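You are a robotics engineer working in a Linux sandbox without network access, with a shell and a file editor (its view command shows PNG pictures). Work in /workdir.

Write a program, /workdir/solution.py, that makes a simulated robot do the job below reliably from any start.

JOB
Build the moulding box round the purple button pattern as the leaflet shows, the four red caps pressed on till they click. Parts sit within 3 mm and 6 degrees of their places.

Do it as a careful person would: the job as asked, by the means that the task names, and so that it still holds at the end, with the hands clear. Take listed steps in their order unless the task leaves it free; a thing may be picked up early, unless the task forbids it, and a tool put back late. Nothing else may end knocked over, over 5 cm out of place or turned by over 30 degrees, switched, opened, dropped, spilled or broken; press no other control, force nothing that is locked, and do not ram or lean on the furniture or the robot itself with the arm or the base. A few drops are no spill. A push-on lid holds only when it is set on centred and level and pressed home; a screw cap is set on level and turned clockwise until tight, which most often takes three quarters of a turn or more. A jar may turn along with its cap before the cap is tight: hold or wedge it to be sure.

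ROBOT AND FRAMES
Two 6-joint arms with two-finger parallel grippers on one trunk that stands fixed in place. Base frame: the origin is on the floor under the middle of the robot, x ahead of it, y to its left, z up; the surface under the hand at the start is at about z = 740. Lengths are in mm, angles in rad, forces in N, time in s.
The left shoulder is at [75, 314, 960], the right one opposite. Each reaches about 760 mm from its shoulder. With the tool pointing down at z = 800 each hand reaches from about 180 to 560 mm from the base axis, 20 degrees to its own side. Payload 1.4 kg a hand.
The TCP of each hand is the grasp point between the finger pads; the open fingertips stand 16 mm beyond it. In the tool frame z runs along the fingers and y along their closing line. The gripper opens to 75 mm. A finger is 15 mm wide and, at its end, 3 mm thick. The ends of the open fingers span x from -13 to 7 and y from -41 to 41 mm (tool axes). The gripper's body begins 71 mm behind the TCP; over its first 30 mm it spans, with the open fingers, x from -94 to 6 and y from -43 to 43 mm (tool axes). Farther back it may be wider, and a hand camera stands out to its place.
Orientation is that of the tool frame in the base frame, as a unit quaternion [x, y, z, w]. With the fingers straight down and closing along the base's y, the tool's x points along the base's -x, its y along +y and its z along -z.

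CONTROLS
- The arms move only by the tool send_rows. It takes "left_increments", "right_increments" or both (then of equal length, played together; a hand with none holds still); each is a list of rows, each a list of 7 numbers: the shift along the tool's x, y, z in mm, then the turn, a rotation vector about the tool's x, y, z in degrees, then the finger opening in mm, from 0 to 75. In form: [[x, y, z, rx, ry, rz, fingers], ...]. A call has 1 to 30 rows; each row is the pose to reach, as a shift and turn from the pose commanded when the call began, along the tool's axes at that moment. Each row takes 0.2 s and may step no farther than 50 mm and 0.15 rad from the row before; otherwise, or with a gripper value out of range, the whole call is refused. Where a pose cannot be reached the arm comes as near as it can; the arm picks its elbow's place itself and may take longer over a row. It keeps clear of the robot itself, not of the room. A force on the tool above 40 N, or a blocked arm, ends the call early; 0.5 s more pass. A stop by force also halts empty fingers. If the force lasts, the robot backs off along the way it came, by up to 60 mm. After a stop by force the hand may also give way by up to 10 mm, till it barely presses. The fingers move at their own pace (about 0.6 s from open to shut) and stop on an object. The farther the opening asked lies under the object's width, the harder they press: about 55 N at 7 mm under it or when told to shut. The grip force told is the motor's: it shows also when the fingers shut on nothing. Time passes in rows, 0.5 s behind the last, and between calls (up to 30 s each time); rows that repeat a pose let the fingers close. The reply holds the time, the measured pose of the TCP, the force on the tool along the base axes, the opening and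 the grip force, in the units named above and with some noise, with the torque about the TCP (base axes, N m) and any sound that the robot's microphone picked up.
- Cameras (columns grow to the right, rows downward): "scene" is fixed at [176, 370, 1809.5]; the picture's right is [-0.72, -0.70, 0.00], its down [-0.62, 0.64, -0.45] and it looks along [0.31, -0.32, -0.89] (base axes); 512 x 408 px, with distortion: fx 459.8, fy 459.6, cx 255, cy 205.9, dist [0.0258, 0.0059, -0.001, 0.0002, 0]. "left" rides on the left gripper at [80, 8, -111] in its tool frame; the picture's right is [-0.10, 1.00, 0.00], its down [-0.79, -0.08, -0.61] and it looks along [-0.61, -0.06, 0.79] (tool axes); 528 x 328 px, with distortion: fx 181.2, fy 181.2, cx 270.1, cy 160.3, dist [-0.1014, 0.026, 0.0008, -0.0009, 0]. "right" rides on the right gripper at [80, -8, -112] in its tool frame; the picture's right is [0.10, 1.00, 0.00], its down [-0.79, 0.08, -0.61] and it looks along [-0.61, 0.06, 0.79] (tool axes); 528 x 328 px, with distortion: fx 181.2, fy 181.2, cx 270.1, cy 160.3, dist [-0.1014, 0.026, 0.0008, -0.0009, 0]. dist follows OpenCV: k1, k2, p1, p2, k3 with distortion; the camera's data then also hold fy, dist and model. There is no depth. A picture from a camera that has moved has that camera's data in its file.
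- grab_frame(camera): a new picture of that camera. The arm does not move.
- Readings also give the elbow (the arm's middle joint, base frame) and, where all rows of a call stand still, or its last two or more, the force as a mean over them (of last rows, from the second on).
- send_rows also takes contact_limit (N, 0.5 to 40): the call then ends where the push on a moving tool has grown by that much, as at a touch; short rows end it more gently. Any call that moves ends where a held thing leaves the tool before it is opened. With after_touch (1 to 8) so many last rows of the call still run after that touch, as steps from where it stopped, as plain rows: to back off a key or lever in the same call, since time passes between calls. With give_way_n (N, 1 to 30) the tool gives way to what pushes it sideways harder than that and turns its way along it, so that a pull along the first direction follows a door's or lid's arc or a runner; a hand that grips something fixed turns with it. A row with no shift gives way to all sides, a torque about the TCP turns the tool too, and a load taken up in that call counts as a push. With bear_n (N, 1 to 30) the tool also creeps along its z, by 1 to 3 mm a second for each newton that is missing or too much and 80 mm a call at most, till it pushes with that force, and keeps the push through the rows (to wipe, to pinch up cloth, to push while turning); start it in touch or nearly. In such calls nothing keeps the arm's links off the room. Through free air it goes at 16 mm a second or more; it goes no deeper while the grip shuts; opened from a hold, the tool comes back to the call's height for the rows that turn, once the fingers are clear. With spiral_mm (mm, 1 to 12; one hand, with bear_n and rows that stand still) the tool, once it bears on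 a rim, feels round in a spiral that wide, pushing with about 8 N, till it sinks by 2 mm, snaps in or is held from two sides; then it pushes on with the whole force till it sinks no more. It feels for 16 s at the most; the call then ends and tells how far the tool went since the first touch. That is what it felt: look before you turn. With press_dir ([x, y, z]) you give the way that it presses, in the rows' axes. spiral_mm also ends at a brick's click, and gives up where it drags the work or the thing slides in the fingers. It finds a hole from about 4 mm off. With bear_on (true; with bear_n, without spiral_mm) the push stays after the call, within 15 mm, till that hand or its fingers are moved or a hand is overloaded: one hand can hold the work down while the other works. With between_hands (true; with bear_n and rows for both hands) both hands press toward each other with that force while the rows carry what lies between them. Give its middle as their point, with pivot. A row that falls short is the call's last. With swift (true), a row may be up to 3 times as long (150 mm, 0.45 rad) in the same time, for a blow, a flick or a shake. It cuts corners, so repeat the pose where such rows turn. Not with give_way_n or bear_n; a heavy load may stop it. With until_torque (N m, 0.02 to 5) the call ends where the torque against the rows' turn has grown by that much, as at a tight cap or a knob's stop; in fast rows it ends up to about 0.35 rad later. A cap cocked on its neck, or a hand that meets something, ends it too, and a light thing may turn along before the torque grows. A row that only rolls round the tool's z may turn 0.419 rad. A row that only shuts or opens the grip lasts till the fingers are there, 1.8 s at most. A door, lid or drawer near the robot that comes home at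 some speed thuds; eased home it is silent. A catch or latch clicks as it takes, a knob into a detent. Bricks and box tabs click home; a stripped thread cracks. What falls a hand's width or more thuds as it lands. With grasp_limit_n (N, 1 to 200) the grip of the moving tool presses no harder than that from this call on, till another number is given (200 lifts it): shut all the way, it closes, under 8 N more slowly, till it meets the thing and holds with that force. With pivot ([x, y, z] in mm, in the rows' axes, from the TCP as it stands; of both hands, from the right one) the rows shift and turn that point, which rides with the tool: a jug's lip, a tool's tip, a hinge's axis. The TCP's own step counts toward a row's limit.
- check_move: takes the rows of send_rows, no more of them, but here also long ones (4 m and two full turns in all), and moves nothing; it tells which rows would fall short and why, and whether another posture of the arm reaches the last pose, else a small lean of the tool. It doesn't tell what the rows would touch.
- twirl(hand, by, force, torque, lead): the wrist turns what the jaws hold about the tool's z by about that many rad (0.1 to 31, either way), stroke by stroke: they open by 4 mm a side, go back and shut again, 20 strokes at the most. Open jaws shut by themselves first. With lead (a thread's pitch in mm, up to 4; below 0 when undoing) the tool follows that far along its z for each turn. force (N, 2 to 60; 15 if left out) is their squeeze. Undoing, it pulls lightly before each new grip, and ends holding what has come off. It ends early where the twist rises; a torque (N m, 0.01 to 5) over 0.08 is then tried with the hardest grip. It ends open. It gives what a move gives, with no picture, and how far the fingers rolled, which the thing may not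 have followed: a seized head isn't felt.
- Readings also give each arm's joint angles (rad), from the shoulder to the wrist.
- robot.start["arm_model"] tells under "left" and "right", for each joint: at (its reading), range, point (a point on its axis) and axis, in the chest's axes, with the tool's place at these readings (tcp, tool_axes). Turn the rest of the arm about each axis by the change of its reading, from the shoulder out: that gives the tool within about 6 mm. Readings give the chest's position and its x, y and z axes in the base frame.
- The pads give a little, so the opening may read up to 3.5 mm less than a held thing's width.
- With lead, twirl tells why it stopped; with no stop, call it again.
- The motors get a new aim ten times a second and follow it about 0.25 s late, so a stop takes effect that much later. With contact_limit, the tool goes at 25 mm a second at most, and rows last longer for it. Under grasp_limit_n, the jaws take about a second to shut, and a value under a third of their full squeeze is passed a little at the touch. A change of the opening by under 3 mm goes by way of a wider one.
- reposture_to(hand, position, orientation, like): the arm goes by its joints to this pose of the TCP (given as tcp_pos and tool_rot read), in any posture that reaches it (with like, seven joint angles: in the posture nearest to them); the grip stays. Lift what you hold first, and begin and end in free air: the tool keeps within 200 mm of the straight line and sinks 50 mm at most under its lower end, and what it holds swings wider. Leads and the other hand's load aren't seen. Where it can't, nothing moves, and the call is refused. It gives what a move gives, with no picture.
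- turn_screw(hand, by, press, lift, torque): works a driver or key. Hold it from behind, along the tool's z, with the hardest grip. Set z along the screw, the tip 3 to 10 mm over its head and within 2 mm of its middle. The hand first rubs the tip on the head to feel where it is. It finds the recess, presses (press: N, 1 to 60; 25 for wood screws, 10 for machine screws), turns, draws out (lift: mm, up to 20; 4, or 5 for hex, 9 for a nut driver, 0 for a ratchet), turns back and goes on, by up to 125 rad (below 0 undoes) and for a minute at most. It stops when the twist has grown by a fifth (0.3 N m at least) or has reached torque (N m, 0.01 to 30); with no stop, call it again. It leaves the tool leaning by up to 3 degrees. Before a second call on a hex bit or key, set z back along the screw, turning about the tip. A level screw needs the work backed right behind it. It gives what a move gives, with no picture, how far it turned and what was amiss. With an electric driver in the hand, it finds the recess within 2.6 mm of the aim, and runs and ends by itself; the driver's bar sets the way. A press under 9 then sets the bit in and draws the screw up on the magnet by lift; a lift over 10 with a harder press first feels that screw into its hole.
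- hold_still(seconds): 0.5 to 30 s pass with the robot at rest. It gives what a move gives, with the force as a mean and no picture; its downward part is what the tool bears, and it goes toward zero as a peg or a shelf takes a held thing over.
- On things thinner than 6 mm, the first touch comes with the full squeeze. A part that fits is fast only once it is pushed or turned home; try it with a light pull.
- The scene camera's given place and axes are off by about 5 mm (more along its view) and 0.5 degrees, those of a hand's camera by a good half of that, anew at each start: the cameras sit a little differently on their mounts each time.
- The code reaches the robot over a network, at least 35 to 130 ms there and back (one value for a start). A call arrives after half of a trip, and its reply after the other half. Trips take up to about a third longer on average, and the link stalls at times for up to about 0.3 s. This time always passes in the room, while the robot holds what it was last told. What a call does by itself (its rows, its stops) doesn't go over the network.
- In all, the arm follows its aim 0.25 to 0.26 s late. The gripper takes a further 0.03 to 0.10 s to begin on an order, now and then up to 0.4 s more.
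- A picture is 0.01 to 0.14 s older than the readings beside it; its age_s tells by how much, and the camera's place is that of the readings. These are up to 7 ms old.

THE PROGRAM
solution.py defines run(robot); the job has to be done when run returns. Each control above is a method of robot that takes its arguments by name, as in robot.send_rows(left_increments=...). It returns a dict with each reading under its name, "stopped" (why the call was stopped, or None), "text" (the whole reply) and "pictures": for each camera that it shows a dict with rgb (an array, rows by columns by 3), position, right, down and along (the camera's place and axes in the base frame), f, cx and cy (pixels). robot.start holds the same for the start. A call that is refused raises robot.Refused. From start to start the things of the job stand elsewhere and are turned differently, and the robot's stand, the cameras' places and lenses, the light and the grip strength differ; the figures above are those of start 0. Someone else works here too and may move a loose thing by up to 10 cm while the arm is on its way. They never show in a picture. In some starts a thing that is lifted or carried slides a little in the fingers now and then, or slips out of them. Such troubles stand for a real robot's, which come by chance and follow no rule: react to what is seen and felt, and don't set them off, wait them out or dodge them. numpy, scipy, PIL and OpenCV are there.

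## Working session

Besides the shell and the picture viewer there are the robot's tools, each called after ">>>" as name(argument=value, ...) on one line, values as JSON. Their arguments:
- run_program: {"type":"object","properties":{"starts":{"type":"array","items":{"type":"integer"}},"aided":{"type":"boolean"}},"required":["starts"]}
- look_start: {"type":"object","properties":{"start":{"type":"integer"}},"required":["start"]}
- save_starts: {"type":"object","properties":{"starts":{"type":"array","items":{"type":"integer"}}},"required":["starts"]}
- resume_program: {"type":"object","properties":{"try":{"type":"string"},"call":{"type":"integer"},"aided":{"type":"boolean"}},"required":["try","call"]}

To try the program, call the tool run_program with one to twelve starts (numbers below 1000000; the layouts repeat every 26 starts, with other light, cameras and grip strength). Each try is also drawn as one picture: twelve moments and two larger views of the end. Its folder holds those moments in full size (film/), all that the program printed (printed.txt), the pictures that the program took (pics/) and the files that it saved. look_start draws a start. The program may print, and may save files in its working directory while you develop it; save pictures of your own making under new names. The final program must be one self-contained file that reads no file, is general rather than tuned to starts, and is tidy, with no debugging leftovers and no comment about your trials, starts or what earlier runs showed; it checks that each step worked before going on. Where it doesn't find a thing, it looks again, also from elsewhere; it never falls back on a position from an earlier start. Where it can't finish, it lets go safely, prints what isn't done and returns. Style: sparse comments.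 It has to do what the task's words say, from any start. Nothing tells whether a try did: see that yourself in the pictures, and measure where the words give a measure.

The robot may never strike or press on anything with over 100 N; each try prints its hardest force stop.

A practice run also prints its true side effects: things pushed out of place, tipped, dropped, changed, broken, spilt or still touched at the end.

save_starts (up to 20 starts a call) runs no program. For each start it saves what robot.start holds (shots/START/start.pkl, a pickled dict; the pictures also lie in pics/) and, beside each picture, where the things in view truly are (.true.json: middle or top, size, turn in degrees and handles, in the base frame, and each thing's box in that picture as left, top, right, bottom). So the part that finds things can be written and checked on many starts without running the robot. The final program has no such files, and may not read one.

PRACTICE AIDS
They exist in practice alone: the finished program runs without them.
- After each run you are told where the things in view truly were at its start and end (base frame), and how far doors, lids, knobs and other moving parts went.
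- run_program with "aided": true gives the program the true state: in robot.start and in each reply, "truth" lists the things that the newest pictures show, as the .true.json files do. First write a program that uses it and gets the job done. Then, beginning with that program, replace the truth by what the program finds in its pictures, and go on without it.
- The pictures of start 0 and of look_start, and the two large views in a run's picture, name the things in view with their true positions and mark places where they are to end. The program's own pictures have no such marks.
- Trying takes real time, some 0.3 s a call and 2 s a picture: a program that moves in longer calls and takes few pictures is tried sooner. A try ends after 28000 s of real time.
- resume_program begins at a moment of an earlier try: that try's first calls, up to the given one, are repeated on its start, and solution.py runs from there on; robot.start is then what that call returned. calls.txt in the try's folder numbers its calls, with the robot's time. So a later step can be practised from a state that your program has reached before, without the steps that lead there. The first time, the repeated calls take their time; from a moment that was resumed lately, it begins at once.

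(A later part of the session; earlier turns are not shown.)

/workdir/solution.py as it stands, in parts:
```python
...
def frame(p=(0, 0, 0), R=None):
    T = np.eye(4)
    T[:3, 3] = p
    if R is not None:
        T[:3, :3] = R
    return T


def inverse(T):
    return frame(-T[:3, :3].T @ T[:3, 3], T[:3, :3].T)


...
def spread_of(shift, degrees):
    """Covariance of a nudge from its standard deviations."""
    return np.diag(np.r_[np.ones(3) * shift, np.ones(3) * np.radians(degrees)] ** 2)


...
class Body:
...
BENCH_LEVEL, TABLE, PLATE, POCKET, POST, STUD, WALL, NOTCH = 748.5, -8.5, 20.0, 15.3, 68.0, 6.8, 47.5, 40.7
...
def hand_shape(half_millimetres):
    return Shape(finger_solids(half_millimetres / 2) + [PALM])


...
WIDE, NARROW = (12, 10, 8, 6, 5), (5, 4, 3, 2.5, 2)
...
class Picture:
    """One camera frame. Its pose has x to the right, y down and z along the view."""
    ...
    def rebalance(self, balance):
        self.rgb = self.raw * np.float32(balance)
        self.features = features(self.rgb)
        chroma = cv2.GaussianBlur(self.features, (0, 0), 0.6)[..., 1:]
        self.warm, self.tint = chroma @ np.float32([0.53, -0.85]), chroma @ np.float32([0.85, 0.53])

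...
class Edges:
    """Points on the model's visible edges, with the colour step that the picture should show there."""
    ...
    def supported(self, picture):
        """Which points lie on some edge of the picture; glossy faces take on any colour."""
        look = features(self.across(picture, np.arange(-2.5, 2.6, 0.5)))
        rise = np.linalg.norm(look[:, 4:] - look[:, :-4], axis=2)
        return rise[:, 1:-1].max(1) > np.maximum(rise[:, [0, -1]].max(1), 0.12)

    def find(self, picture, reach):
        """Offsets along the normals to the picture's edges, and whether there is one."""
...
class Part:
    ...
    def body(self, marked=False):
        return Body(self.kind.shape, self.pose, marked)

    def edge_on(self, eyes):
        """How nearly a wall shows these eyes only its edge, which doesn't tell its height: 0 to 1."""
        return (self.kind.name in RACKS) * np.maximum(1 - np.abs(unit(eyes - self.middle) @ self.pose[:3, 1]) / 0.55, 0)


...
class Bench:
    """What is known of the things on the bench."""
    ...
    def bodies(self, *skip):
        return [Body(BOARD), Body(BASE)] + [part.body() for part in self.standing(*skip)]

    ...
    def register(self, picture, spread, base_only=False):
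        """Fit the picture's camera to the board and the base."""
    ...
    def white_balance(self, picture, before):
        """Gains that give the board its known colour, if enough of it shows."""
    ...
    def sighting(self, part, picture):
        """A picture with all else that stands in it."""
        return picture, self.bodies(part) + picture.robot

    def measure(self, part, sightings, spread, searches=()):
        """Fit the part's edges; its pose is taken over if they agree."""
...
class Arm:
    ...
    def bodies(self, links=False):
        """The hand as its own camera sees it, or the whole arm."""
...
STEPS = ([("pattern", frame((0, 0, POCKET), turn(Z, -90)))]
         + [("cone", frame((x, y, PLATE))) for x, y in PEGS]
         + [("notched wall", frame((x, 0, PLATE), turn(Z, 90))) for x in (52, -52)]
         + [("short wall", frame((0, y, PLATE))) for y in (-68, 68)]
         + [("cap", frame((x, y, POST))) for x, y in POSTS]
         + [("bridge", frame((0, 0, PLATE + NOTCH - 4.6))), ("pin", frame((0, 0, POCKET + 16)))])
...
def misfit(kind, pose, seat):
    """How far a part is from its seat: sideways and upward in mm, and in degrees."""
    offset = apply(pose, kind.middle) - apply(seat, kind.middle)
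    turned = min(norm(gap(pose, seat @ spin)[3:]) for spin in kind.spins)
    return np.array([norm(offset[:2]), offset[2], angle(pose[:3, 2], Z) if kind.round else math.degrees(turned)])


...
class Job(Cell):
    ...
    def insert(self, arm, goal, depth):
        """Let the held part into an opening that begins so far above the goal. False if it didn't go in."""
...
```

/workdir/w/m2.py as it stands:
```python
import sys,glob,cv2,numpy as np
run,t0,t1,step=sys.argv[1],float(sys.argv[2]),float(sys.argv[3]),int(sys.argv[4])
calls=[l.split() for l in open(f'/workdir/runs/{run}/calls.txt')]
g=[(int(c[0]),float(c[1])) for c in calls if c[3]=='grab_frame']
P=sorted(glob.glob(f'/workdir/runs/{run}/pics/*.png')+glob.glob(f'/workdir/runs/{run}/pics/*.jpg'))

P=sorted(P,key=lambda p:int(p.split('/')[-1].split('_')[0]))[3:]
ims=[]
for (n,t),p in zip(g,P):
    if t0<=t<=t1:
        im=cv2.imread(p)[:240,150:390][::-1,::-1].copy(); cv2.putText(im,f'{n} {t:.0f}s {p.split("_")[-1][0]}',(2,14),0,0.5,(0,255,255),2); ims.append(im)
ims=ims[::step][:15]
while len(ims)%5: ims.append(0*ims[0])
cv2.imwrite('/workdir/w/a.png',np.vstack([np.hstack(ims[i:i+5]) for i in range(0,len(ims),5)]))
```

```bash
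cd /workdir && sed -n 1,175p src/6_arm.py; sed -n 420,440p src/9_job.py
```

```text
# ---------------------------------------------------------------- the arms

FLEX = np.array([0, 1.1, 1.1, 7, 7, 7]) / 1000
LAGS = np.array([[-7, -9, -19, -21, -17, -15], [7, 14, 13, 21, 17, 15]]) / 1000
KICKS = np.array([[-3, -5, -1, -15, -10, -6], [3, 5, 1, 15, 10, 6]]) / 1000
GIVE = 1 / np.array([80, 80, 80, 10, 10, 10]) + FLEX
LINK = Shape([box((-50, 50), (-55, 55), (-45, 300), "finger", marked=False)])
WRIST = Shape([box((-110, 10), (-50, 50), (-290, -170), "finger", marked=False)] + HAND_CAMERA)


class Calibration:
    """Kalman filter for where an arm's camera truly is at given joint readings."""

    def __init__(self, kin, stand, lens):
        self.kin, self.stand, self.lens = kin, stand, lens
        self.offset, self.sag, self.local = np.zeros(6), FLEX.copy(), np.zeros(6)
        self.play = np.array([-3, -2, -0.5, -1, -2, -1]) / 1000
        self.drift = spread_of(0.5, 0.1).diagonal()
        joints = np.r_[[10, 15, 20, 45, 25, 40], FLEX * 300, [0.8] * 6] / 1000
        self.spread = np.diag(np.r_[spread_of(10, 0.8).diagonal(), spread_of(3, 0.3).diagonal(), joints ** 2, self.drift])
        self.seen_at = np.zeros(6)

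    @property
    def usual(self):
        """The joints' errors under a usual load."""
        return self.offset + self.sag * [0, 7.5, 4.2, 0.4, 0, 0]

    def memory(self, q):
        return math.exp(-norm(q - self.seen_at) ** 2 / 0.3 ** 2)

    def angles(self, q, way):
        return q + self.offset + self.sag * self.kin.loads(q) + self.play * way

    def camera(self, q, way):
        return nudged(self.stand @ self.kin.pose(self.angles(q, way)) @ self.lens, self.local * self.memory(q))

    def expect(self, q, way):
        """The camera's pose with its covariance, as the prior for a new picture."""
        keep = self.memory(q)
        self.local, self.seen_at = self.local * keep, q
        self.spread[-6:] *= keep
        self.spread[:, -6:] *= keep
        self.spread[-6:, -6:] += np.diag(self.drift) * (1.04 - keep ** 2)
        self.spread[:6, :6] += spread_of((0.08, 0.08, 0), (0, 0, 0.005))
        pose = self.camera(q, way)
        T, points, axes = self.kin.chain(self.angles(q, way))
        T, points, axes = self.stand @ T, apply(self.stand, points), axes @ self.stand[:3, :3].T
        J = np.vstack([np.cross(axes, pose[:3, 3] - points).T, axes.T])
        rigid = [np.block([[np.eye(3), skew(at - pose[:3, 3])], [np.zeros((3, 3)), np.eye(3)]])
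                 for at in (points[0], T[:3, 3])]
        self.design = np.hstack([rigid[0], rigid[1] @ twice(T[:3, :3]), J, J * self.kin.loads(q), J * way, np.eye(6)])
        return pose, self.design @ self.spread @ self.design.T

    def update(self, nudge, spread):
        prior = self.design @ self.spread @ self.design.T
        gain = np.linalg.solve(prior, self.design @ self.spread).T
        self.spread -= gain @ (prior - spread) @ gain.T
        stand, lens, offset, sag, play, local = (gain @ nudge).reshape(6, 6)
        self.stand = pivoted(apply(self.stand, self.kin.base), stand) @ self.stand
        self.lens = pivoted(np.zeros(3), lens) @ self.lens
        self.offset, self.sag = self.offset + offset, self.sag + sag
        self.play, self.local = self.play + play, self.local + local


class Trouble(Exception):
    pass


class Dropped(Exception):
    pass


class Arm:
    """One arm, moved joint by joint with its friction allowed for. Poses are true ones, in the base's frame."""

    def __init__(self, robot, side):
        self.robot, self.side, self.reply = robot, side, robot.start
        self.kin = Kinematics(robot.start["arm_model"][side], robot.start["chest position"])
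        self.q = self.kin.joints_of(robot.start, side)
        self.command, self.synced, self.way = self.q.copy(), False, np.zeros(6)
        self.kicks, self.width, self.snapped, self.barred = KICKS.copy(), 75.0, False, []
        self.read_mount = inverse(self.kin.pose(self.q)) @ Picture(robot.start["pictures"][side]).read
        self.mount, self.mount_spread = self.read_mount.copy(), spread_of(3, 0.3)
        self.calibration = Calibration(self.kin, np.eye(4), self.read_mount.copy())
        self.balance = np.ones(3)
        self.home = self.posture((215, 520, 975), 35)  # out of the other arm's and the scene camera's way
        self.held, self.in_hand, self.anchor, self.held_width = None, None, None, 0.0

    @property
    def opening(self):
        return self.reply[self.side + "_width"]

    def grips(self, width):
        return width - 4.5 < self.opening < width + 1.5

    def tool(self, q=None):
        return self.calibration.camera(self.q if q is None else q, self.way) @ inverse(self.mount)

    def posture(self, place, azimuth, lean=0):
        """The joint angles for a pose in the robot's frame, given as for the left arm and mirrored for the right."""
        sign = 1 if self.side == "left" else -1
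        return self.kin.solve(frame(np.multiply(place, (1, sign, 1)), tool_down(sign * azimuth, lean)))

    def rough_joints(self, poses, least_bend=0.0):
        c = self.calibration
        return self.kin.solve(inverse(c.stand) @ poses @ self.mount @ inverse(c.lens), least_bend) - c.usual

    def joints(self, pose):
        """The readings at which the tool has this pose, or comes nearest to it."""
        q, c = self.rough_joints(pose, 0.2), self.calibration
        for _ in range(2):
            error = gap(self.tool(q), c.stand @ self.kin.pose(q + c.usual) @ c.lens @ inverse(self.mount))
            q = self.rough_joints(nudged(pose, -error), 0.2)
        return np.clip(q, self.kin.low + 0.05, self.kin.high - 0.05)

    def bodies(self, links=False):
        """The hand as its own camera sees it, or the whole arm."""
        tool = self.tool()
        bodies = [Body(hand_shape(round(2 * self.opening)), tool)]
        if self.held:
            bodies.append(Body(self.held.kind.shape, tool @ self.in_hand))
        if links:
            joints = apply(self.calibration.stand, self.kin.chain(self.q)[1])
            bodies += [Body(LINK, frame(a, swing(Z, b - a))) for a, b in zip(joints[1:3], joints[2:4])]
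            bodies.append(Body(WRIST, tool))
        return bodies

    def points(self, width=None):
        points = hand_points(round(max(self.opening, self.width) if width is None else width))[0]
        return np.vstack([points, apply(self.in_hand, self.held.kind.points)]) if self.held else points

    def lag(self, way, q=None):
        """How far the command must lead joints that go up (1) or down (-1), or hold still (0)."""
        load = self.kin.loads(self.q if q is None else q)[1]
        band = LAGS + np.outer([-0.0033, 0.0018], np.eye(6)[1]) * load
        return band.mean(0) + way * (band[1] - band[0]) / 2

    def take(self, reply):
        before, self.reply, self.q = self.q, reply, self.kin.joints_of(reply, self.side)
        self.way = np.clip(self.way + (self.q - before) / 0.003, -1, 1)
        self.listen(reply)

    def listen(self, reply):
        self.snapped |= any(line.startswith("heard") and "snap" in line for line in reply["text"].splitlines())
        return reply

    def repose(self, q):
        """Go to a posture by its absolute pose; unlike plain rows, this leaves the commanded pose exactly known."""
        T = self.kin.pose(q)
        try:
            self.take(self.robot.reposture_to(hand=self.side, position=T[:3, 3].tolist(), like=np.insert(q, 2, 0).tolist(),
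                                              orientation=Rotation.from_matrix(T[:3, :3]).as_quat().tolist()))
        except self.robot.Refused:
            return
        self.command, self.synced = (self.q.copy(), False) if self.reply["stopped"] else (q, True)

    def send(self, commands, width=None, gently=False):
        """Play joint commands as rows. False if the robot cut them short."""
        self.width = self.width if width is None else float(np.clip(width, 0, 75))
        rows, done = [], True
        for a, b in zip([self.command, *commands], commands):
            step = gap(self.kin.pose(b), self.kin.pose(a))
            count = max(math.ceil(max(norm(step[:3]) / 44, norm(step[3:]) / 0.13)), 1)
            rows += list(np.linspace(a, b, count + 1)[1:])
        while rows and done:
            start, batch, rows = inverse(self.kin.pose(self.command)), rows[:30], rows[30:]
            steps = [start @ self.kin.pose(q) for q in batch]
            increments = [[*T[:3, 3].tolist(), *np.degrees(rotvec(T[:3, :3])).tolist(), self.width] for T in steps]
            self.take(self.robot.send_rows(**{self.side + "_increments": increments}, **({"give_way_n": 30} if gently else {})))
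            done = not self.reply["stopped"] and "out of reach" not in self.reply["text"]
            self.command, self.synced = (batch[-1], self.synced) if done else (self.q.copy(), False)
        if not done:
            self.repose(self.q + self.lag(0))
        for arm in self.arms:
            if arm.held:
                try:
                    self.deliver(arm, Route(self.arms, arm.held, self.bench.ground()))
                except Dropped:
                    arm.held = None
        for arm in self.arms if self.oriented else ():
            self.park(arm)


@logged  #dbg
def run(robot):
    job = Job(robot)
    for stage in (job.build, job.leave):
        try:
            stage()
        except Exception as error:
            note(traceback.format_exc())  #dbg
            print("Stopped:", error)
    missing = [name for name, seat in STEPS if not job.filled(seat)]
    print("Not done: " + ", ".join(missing) if missing else "The moulding box is built.")
```

```bash
cd /workdir && cat > w/z1.py <<'E'
import sys,json,cv2,numpy as np
sys.path.insert(0,'/workdir')
from solution import *
np.set_printoptions(precision=2,suppress=True,linewidth=200)
d='runs/048_start534/pics/'
def load(n):
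    j=json.load(open(d+n+'.json')); j['rgb']=cv2.imread(d+n+'.png')[...,::-1]; return Picture(j)
stand=inverse(frame((514,-70,BENCH_LEVEL)))
bench=Bench()
done=[]
for name,seat in STEPS[:4]:
    p=[p for p in bench.parts if p.kind.name==name and p.seat is None][0]
    p.pose=seat; p.seat=seat
wall=p
def mount(side):
    s=1 if side=='left' else -1
    ax=Rotation.from_matrix(np.array([[-0.1*s,1,0],[-.79,-.08*s,-.61],[-.61,-.06*s,.79]]).T).as_matrix()
    return frame((80,8*s,-111),ax)
pics={}
for n,op in (('228_left',18),('231_left',18),('239_right',75),('242_right',75),('256_left',75)):
    p=load(n); p.pose=stand@p.read; m=mount(n.split('_')[1])
    best=None
    for k in range(4):
        p.pose=stand@p.read
        p.robot=[Body(hand_shape(2*op),p.pose@inverse(m))]
        f=bench.register(p,spread_of(8,2.5),True)
        p.pose=inverse(f.motion)@p.pose
        p.robot=[Body(hand_shape(2*op),p.pose@inverse(m))]
        f=bench.register(p,spread_of(1.5,.5),True)
        pose=inverse(f.motion)@p.pose
        if best is None or f.quality>best[0]: best=(f.quality,f.count,pose)
    p.pose=best[2]; p.robot=[Body(hand_shape(2*op),p.pose@inverse(m))]; p.fitted=True
    p.rebalance(bench.white_balance(p,np.ones(3)))
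    print(n,best[:2],p.pose[:3,3],'edge',wall.edge_on(p.pose[:3,3])); pics[n]=p
for names in (['228_left'],['231_left'],['228_left','231_left'],['239_right','242_right']):
    s=[bench.sighting(wall,pics[n]) for n in names]
    for searches in ((),(NARROW,)):
        wall.pose=seat
        fit=bench.measure(wall,s,spread_of((1,1,3),3),searches)
        print(names,len(searches),round(fit.quality,2),round(fit.support,2),fit.count,fit.shares,misfit(wall.kind,wall.pose,seat))
wall.pose=seat
ims=[]
for n in ('228_left','231_left'):
    p=pics[n]; e=Edges(p,[wall.body(True)]+bench.bodies(wall)+p.robot,2); ok=e.supported(p); off,found=e.find(p,2)
    im=cv2.resize(np.uint8(p.raw)[...,::-1],None,fx=5,fy=5,interpolation=cv2.INTER_CUBIC)
    for uv,o,f in zip(e.uv,ok,found&(abs(off)<1)): cv2.circle(im,tuple(np.int32(uv*5+2)),2,(0,255,0) if o and f else (0,255,255) if o or f else (0,0,255),-1)
    ims.append(im[350:1000,900:1750][::-1,::-1])
cv2.imwrite('w/a.png',np.hstack(ims))
E
python3 w/z1.py
```

```text
228_left (0.8862745098039215, 510) [-88.46  44.18 131.52] edge 0.0
231_left (0.9628571428571429, 700) [-78.12 192.46 133.18] edge 0.05068400879055479
239_right (0.9712230215827338, 556) [-98.52 -67.05 183.41] edge 0.0
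242_right (0.9474358974358974, 780) [-141.35   57.52  119.28] edge 0.0
256_left (0.8903703703703704, 675) [  8.96 141.49  66.93] edge 0.4776978902302641
['228_left'] 0 0.82 0.81 217 [0.815668202764977] [1.08 6.03 5.81]
['228_left'] 1 0.96 0.9 212 [0.9575471698113207] [0.83 7.03 0.61]
['231_left'] 0 0.91 0.93 77 [0.9090909090909091] [ 0.22 -0.11  0.57]
['231_left'] 1 0.92 0.93 78 [0.9230769230769231] [ 0.23 -0.11  0.57]
['228_left', '231_left'] 0 0.33 0.94 265 [0.011235955056179775, 0.9885057471264368] [0. 0. 0.]
['228_left', '231_left'] 1 0.29 0.92 239 [0.006097560975609756, 0.9066666666666666] [0. 0. 0.]
['239_right', '242_right'] 0 0.91 0.58 211 [1.0, 0.7323943661971831] [ 0.68 -0.85  1.16]
['239_right', '242_right'] 1 0.9 0.63 208 [1.0, 0.726027397260274] [ 0.75 -0.9   1.06]
```

View /workdir/w/a.png

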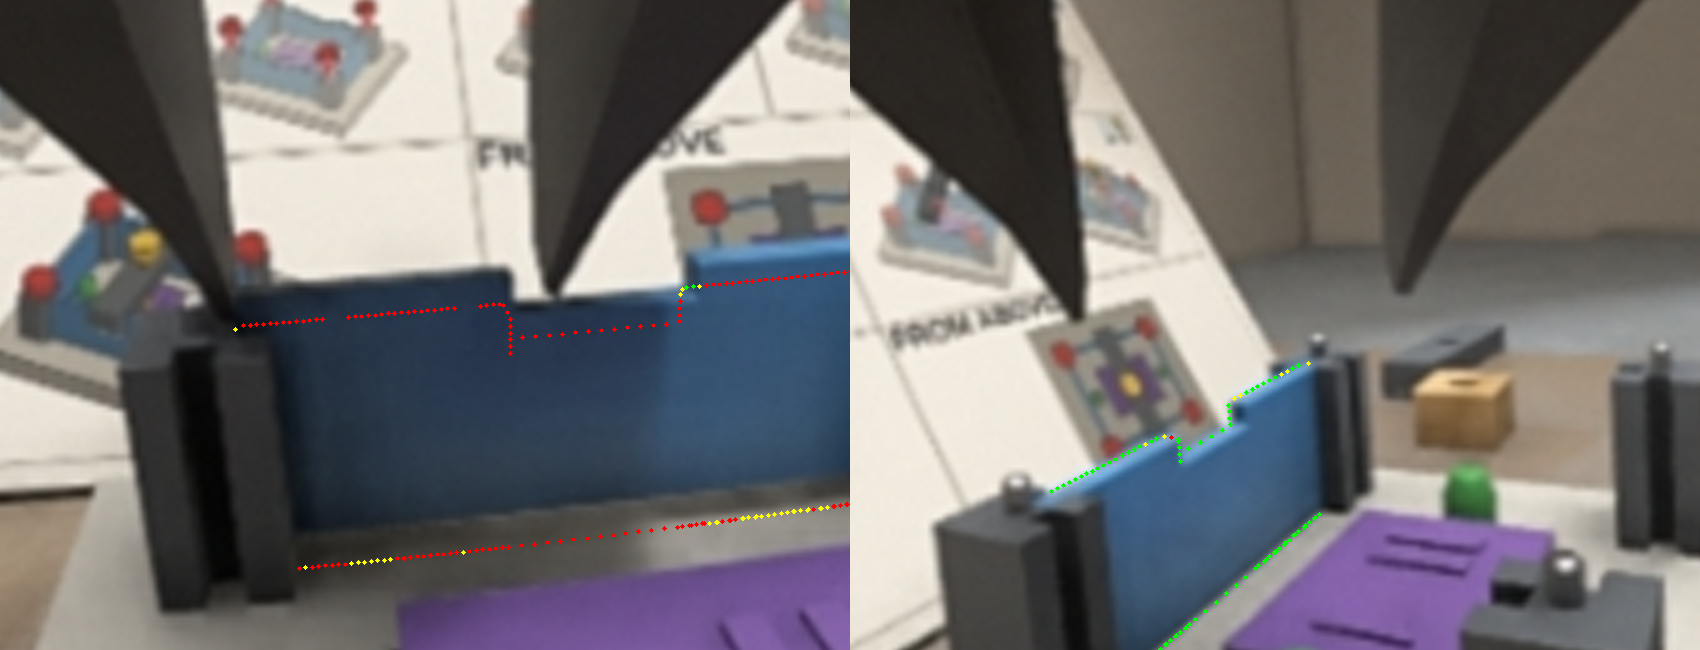

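```bash
cd /workdir && python3 w/m2.py 048_start538 820 1156 4; cp w/a.png w/b.png; cat > w/z2.py <<'E'
import sys,glob,cv2,numpy as np
ims=[]
for r in sorted(glob.glob(f'/workdir/runs/{sys.argv[1]}_start*')):
    P=sorted(glob.glob(r+'/pics/*.png'),key=lambda p:int(p.split('/')[-1].split('_')[0]))
    for p in P[-2:]:
        im=cv2.imread(p)[35:185,190:350][::-1,::-1]
        im=cv2.resize(im,None,fx=2,fy=2,interpolation=cv2.INTER_CUBIC); cv2.putText(im,r[-3:]+' '+p.split('_')[-1][0],(2,18),0,0.6,(0,255,255),2); ims.append(im)
while len(ims)%6: ims.append(0*ims[0])
cv2.imwrite('/workdir/w/a.png',np.vstack([np.hstack(ims[i:i+6]) for i in range(0,len(ims),6)]))
E
python3 w/z2.py 048
```

```text
(no output)
```

View /workdir/w/b.png

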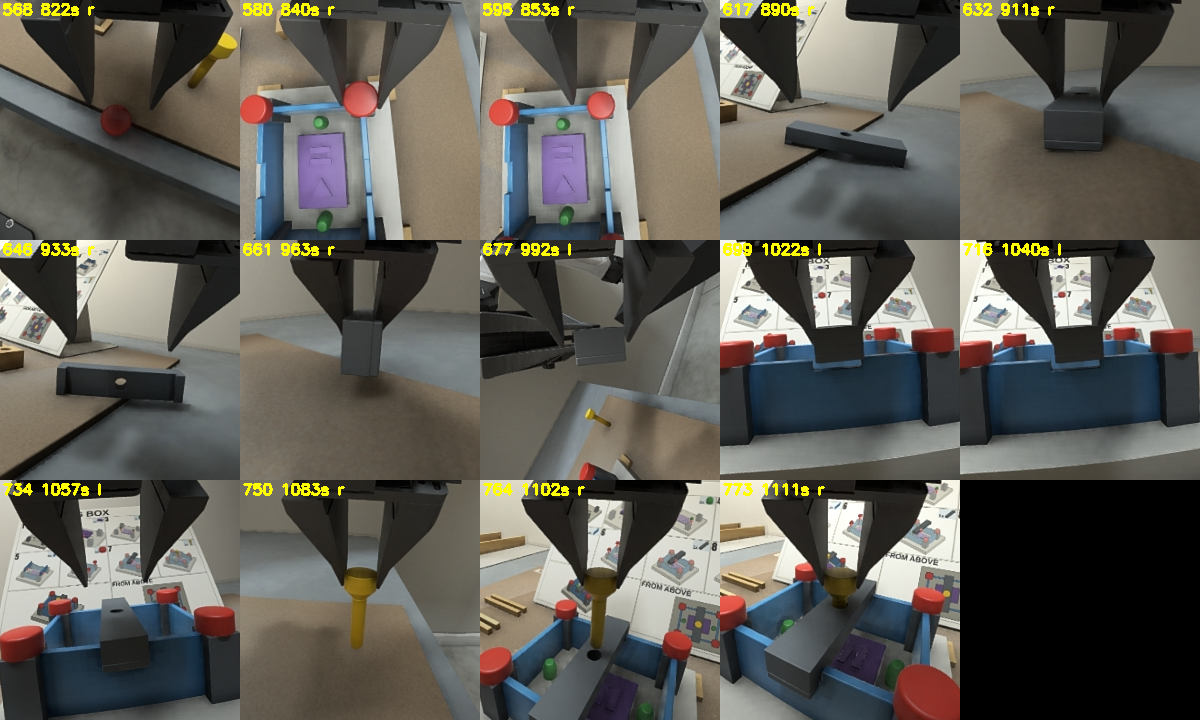

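View /workdir/w/a.png

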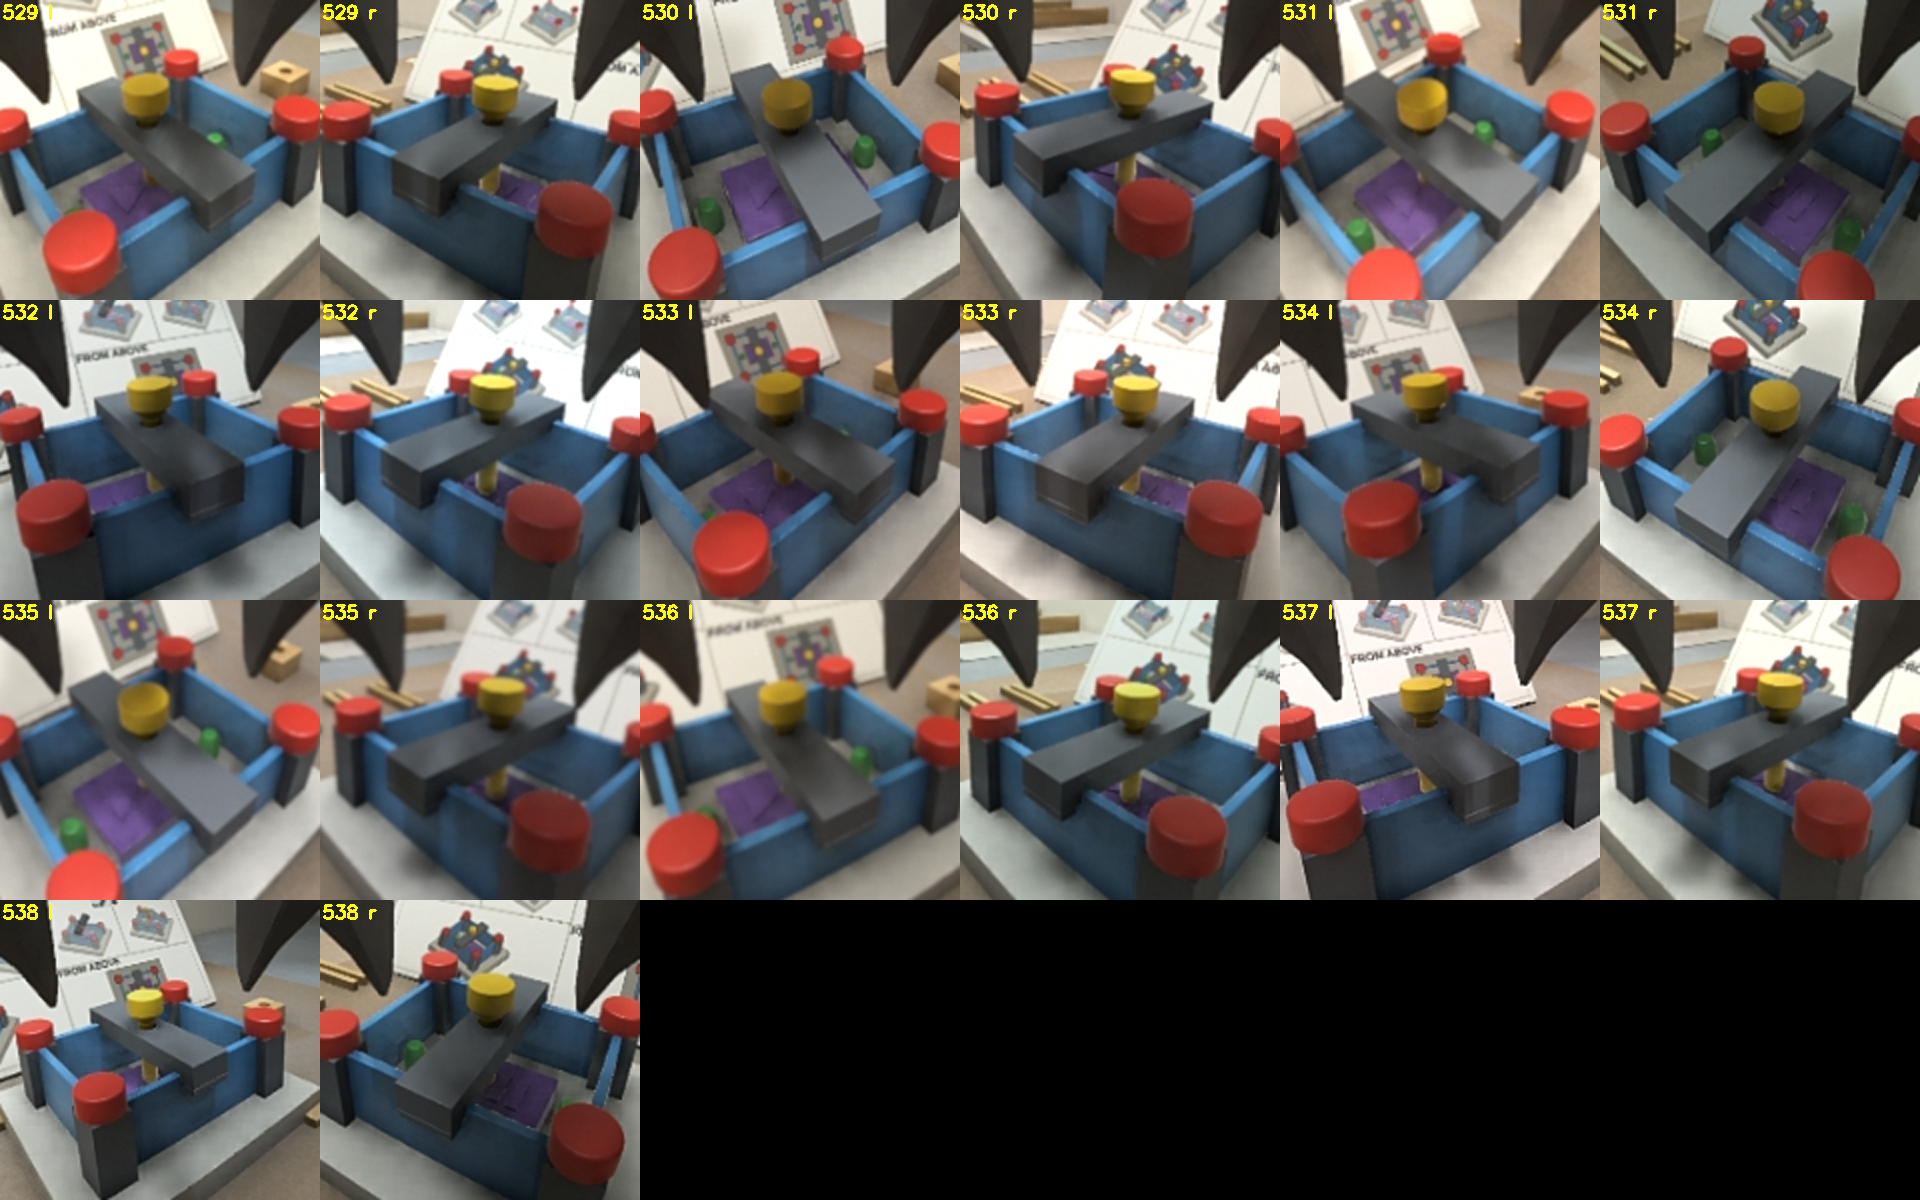

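```bash
cd /workdir && sed -n 175,337p src/6_arm.py
```

```text
            self.repose(self.q + self.lag(0))
        if self.held and self.opening < 2:
            raise Dropped
        return done

    def follow(self, path, width=None, gently=False, rest=False):
        """Move along joint angles, each command leading by the friction of the way that its joint goes."""
        at, way, commands = self.q.copy(), np.zeros(6), []
        for q in path:
            step = q - at
            moving = (np.abs(step) > 0.003) | (step * way > 0)
            at, way = np.where(moving, q, at), np.where(moving, np.sign(step), way)
            commands.append(at + self.lag(way, at))
        done = self.send(commands + commands[-1:] + [at + self.lag(0, at)] * rest, width, gently)
        self.way = np.where(way != 0, way, self.way)
        return done

    def rest(self, width=None):
        """Take the drive out of the joints, so that nothing springs when the fingers open or shut."""
        self.send([self.q + self.lag(0)], gently=True)
        if width is not None:
            self.send([self.command], width)

    def kick(self, change):
        """Move joints by a few milliradians with short pulses past their friction."""
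        q, wanted = self.q, np.abs(change) > 0.0008
        row, gain = (change > 0).astype(int), np.array([0.9, 0.8, 0.8, 0.55, 0.45, 0.5])
        pulse = np.where(wanted, q + self.lag(np.sign(change)) + self.kicks[row, range(6)] + change / gain, q + self.lag(0))
        lead = [np.r_[pulse[:3], (q + self.lag(0))[3:]]] * int(wanted[:3].any())
        self.send(lead + [pulse, q + change + self.lag(0)], gently=True)
        short = np.clip((change - (self.q - q)) / gain, -0.006, 0.006)
        self.kicks[row, range(6)] += 0.25 * short * (wanted & (np.abs(change) < 0.012))
        self.kicks = np.clip(self.kicks, KICKS - 0.014, KICKS + 0.014)  # a blocked joint would wind them up
        note('kick', change * 1000, (self.q - q) * 1000)  #dbg

    def slopes(self, point):
        """How a point on the tool shifts, and the tool turns, with each joint."""
        stand = self.calibration.stand
        _, points, axes = self.kin.chain(self.calibration.angles(self.q, self.way))
        axes = axes @ stand[:3, :3].T
        return np.vstack([np.cross(axes, apply(self.tool(), point) - apply(stand, points)).T, axes.T])

    def errors(self, goal, point, tolerance, above=None):
        """How far the tool is from a pose in shares of the tolerance, and how each joint changes that.

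        With above, the tool is to wait that much higher, where the shoulder alone can bring it to the pose.
        """
        J, error = self.slopes(point), gap(goal @ frame(point), self.tool() @ frame(point))
        scale = np.diag(1 / tolerance)
        if above is not None:
            arc = J[:, 1] / J[2, 1]
            error, scale = error + arc * above, scale @ (np.eye(6) - np.outer(arc - np.eye(6)[2], np.eye(6)[2]))
        return scale @ error, scale @ J

    def settle(self, goal, point, tolerance, above=None, tries=8):
        """Bring the tool within the tolerance of a pose, with the wrist alone where that will do.

        Returns what is left of the error, in shares of the tolerance.
        """
        history, zeal = [], np.ones(6)
        while True:
            error, J = self.errors(goal, point, tolerance, above)
            note('settle', error * tolerance * [1, 1, 1, 57, 57, 57])  #dbg
            history.append(np.abs(error).max())
            blocked = len(history) > 3 and min(history[-3:]) > max(0.85 * history[-4], 5)
            if history[-1] < 1 or len(history) > tries or blocked:
                return history[-1]
            for joints in ([3, 4, 5], [2, 3, 4, 5], [1, 3, 4, 5], [0, 3, 4, 5], [1, 2, 3, 4, 5], range(6)):
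                change, some = np.zeros(6), J[:, joints]
                change[joints] = np.linalg.solve(some.T @ some + np.eye(len(joints)) / 0.06 ** 2, some.T @ error)
                if np.abs(error - J @ change).max() < 0.7:
                    break
            before, step = self.q, change / zeal
            if np.abs(step).max() > 0.022:
                self.follow([self.q + step * share for share in (0.3, 0.55, 0.8, 1)], gently=True, rest=True)
            else:
                self.kick(step)
            overshoot = (self.q - before) / np.where(np.abs(change) > 0.008, change, np.inf)
            zeal *= np.where(overshoot > 1.5, np.minimum(overshoot, 2), 1)

    def plunge(self, point, depth):
        """Let a point on the tool down by the shoulder alone, so that the other joints keep their aim."""
        step = np.eye(6)[1] * -depth / self.slopes(point)[2, 1]
        self.follow([self.q + step * share for share in (0.3, 0.55, 0.8, 1)], gently=True)

    def wiggle(self, point, drive):
        """Bear down by the shoulder while the wrist shakes off its friction, so that a chamfer can guide the part."""
        base = self.q + self.lag(np.eye(6)[1]) + np.eye(6)[1] * -drive / self.slopes(point)[2, 1]
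        swing = np.array([0, 0, 0, 44, 35, 27]) / 1000
        signs = [(1, 1, 1), (-1, 1, -1), (-1, -1, 1), (1, -1, -1), (1, 1, -1), (1, -1, 1), (-1, -1, -1), (-1, 1, 1), (0, 0, 0)]
        self.send([base + swing * np.r_[0, 0, 0, s] for s in signs], gently=True)

    def lower(self, goal, beyond=0.0, pace=4.0):
        """Go straight down to a pose, and aim some millimetres beyond it."""
        heights = np.arange(-beyond, self.tool()[2, 3] - goal[2, 3] - pace / 2, pace)[::-1]
        return self.follow([self.joints(shifted(goal, h * Z)) for h in heights if h > -beyond] +
                           [self.joints(shifted(goal, -beyond * Z))], gently=True)

    def slide(self, goal):
        """Go to a nearby pose in a straight line."""
        start, step = self.tool(), gap(goal, self.tool())
        shares = np.linspace(0, 1, 2 + int(norm(step[:3]) / 7))[1:]
        return self.follow([self.joints(nudged(start, step * share)) for share in shares], gently=True)

    def press(self, point, forces):
        """Push down at a point on the tool with these forces in turn."""
        q, give = self.q, GIVE * (self.slopes(point)[2] / -1000)
        push = [q + self.lag(np.sign(give) * np.minimum(np.abs(give) * force / 0.02, 1)) + give * force for force in forces]
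        self.send(push + push[-1:])
        note('press', forces[-1], (self.q - q) * 1000, self.reply[self.side + '_contact_force'])  #dbg

    def column(self, pose, rise):
        """Joint angles from a pose straight up, in growing steps."""
        count = math.ceil(math.sqrt(rise / 1.6))
        return [self.joints(shifted(pose, rise * (k / count) ** 1.6 * Z)) for k in range(1, count + 1)]

    def travel(self, goal, ground, width=None):
        """Go straight up, across at a height that clears everything, and straight down. The jaws move up there."""
        ends, points = (self.tool(), goal), self.points()
        if width is not None:
            points = np.vstack([points, self.points(width)])
        floors = [apply(T, points)[:, 2].min() for T in ends]
        sweep = np.linalg.norm(apply(ends[0], points) - apply(ends[1], points), axis=1).max()
        options = []
        for level in np.arange(max(min(floors), 90) if sweep > 90 else min(floors), max(*floors, 220) + 13, 12):
            rises = [max(level - floor, 0) for floor in floors]
            a, b = (self.joints(shifted(T, rise * Z)) for T, rise in zip(ends, rises))
            across = np.linspace(a, b, 2 + int(sweep / 20))
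            room = ground.clearance(placed(np.array([self.tool(q) for q in across]), points)).min()
            options.append((-room + level / 100, rises, a, b))
            if room >= min(4 + sweep / 4, 22):
                options = options[-1:]
                break
        _, rises, a, b = min(options, key=lambda option: option[0])
        count = math.ceil(max(sweep / 32, np.abs(b - a).max() / 0.08, 1))
        across = [a + (b - a) * (1 - math.cos(math.pi * k / count)) / 2 for k in range(1, count + 1)]
        down = self.column(goal, rises[1])[::-1][1:] + [self.joints(goal)]
        up = self.column(ends[0], rises[0])
        if up and (not self.synced or width not in (None, self.width)):
            self.follow(up)
            up = []
        if not self.synced:
            self.repose(a + self.lag(0))
        arrived = self.follow(up + across + down, width)
        if arrived:
            self.repose(self.command)
        return arrived

    def shoot(self):
        picture = Picture(self.listen(self.robot.grab_frame(camera=self.side))["pictures"][self.side], self.balance)
        self.q = self.kin.refine(self.q, picture.read @ inverse(self.read_mount))
        return picture

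    def fit_fingers(self, picture, bodies):
        """Refine where the camera sits on the hand from the fingers' outline."""
        tool = self.tool()
        R, doubtful = twice(tool[:3, :3]), self.mount_spread[0, 0] > 1
        fingers, picture.robot = Body(picture.robot[0].shape, tool, True), []
        fit = Fit([(picture, [fingers], bodies)], tool[:3, 3], R @ self.mount_spread @ R.T, (4, 3, 2),
                  (NARROW,) * int(doubtful))
        if fit.quality > 0.6 and fit.count > 40:
            self.mount, self.mount_spread = inverse(fit.motion @ tool) @ picture.pose, R.T @ fit.spread @ R
        picture.robot = self.bodies()
```

```bash
cd /workdir && python3 - <<'E'
import cv2,numpy as np
d='runs/048_start534/pics/'
N=['250_left','256_left','285_left','315_left','345_left','372_right']
ims=[]
for n in N:
    im=cv2.imread(d+n+'.png')[:220,130:410][::-1,::-1]
    im=cv2.resize(im,None,fx=1.6,fy=1.6,interpolation=cv2.INTER_CUBIC); cv2.putText(im,n,(4,20),0,0.7,(0,255,255),2); ims.append(im)
cv2.imwrite('w/a.png',np.vstack([np.hstack(ims[:3]),np.hstack(ims[3:])]))
E
sed -n 240,335p runs/048_start534/calls.txt | sed 's/ s / /;s/send_rows/S/;s/reposture_to/R/;s/grab_frame/G/' | tr '\n' ';'
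```

```text
240 393.9 R;241 394.7 R;242 401.3 S;243 403.5 S;244 404.2 R;245 404.3 G;246 405.7 S;247 407.8 S;248 409.0 S;249 409.1 G;250 410.0 S;251 411.7 S;252 412.5 S;253 413.8 S;254 414.9 S;255 416.9 S;256 426.5 S;257 428.6 S;258 429.4 R;259 430.2 R;260 436.4 S;261 437.1 R;262 437.2 G;263 440.6 S;264 441.4 R;265 441.4 G;266 451.6 S;267 452.3 R;268 453.1 R;269 459.7 S;270 461.7 S;271 462.4 R;272 462.5 G;273 463.7 S;274 465.8 S;275 467.0 S;276 467.1 G;277 468.0 S;278 469.2 S;279 470.0 S;280 470.7 S;281 471.9 S;282 473.6 S;283 483.2 S;284 485.4 S;285 486.1 R;286 487.0 R;287 493.1 S;288 493.9 R;289 493.9 G;290 497.2 S;291 497.9 R;292 498.0 G;293 508.5 S;294 509.3 R;295 510.1 R;296 516.8 S;297 518.8 S;298 519.6 R;299 519.7 G;300 520.9 S;301 523.1 S;302 524.9 S;303 525.8 S;304 525.9 G;305 526.9 S;306 528.7 S;307 529.4 S;308 530.2 S;309 531.3 S;310 533.3 S;311 542.9 S;312 544.7 S;313 545.4 R;314 546.3 R;315 552.4 S;316 553.2 R;317 553.3 G;318 556.5 S;319 557.3 R;320 557.4 G;321 563.1 S;322 569.1 S;323 569.8 R;324 569.9 G;325 571.8 S;326 573.1 S;327 575.3 S;328 576.5 S;329 576.5 G;330 578.5 S;331 580.3 S;332 582.1 S;333 583.3 S;334 584.5 S;335 585.6 S;
```

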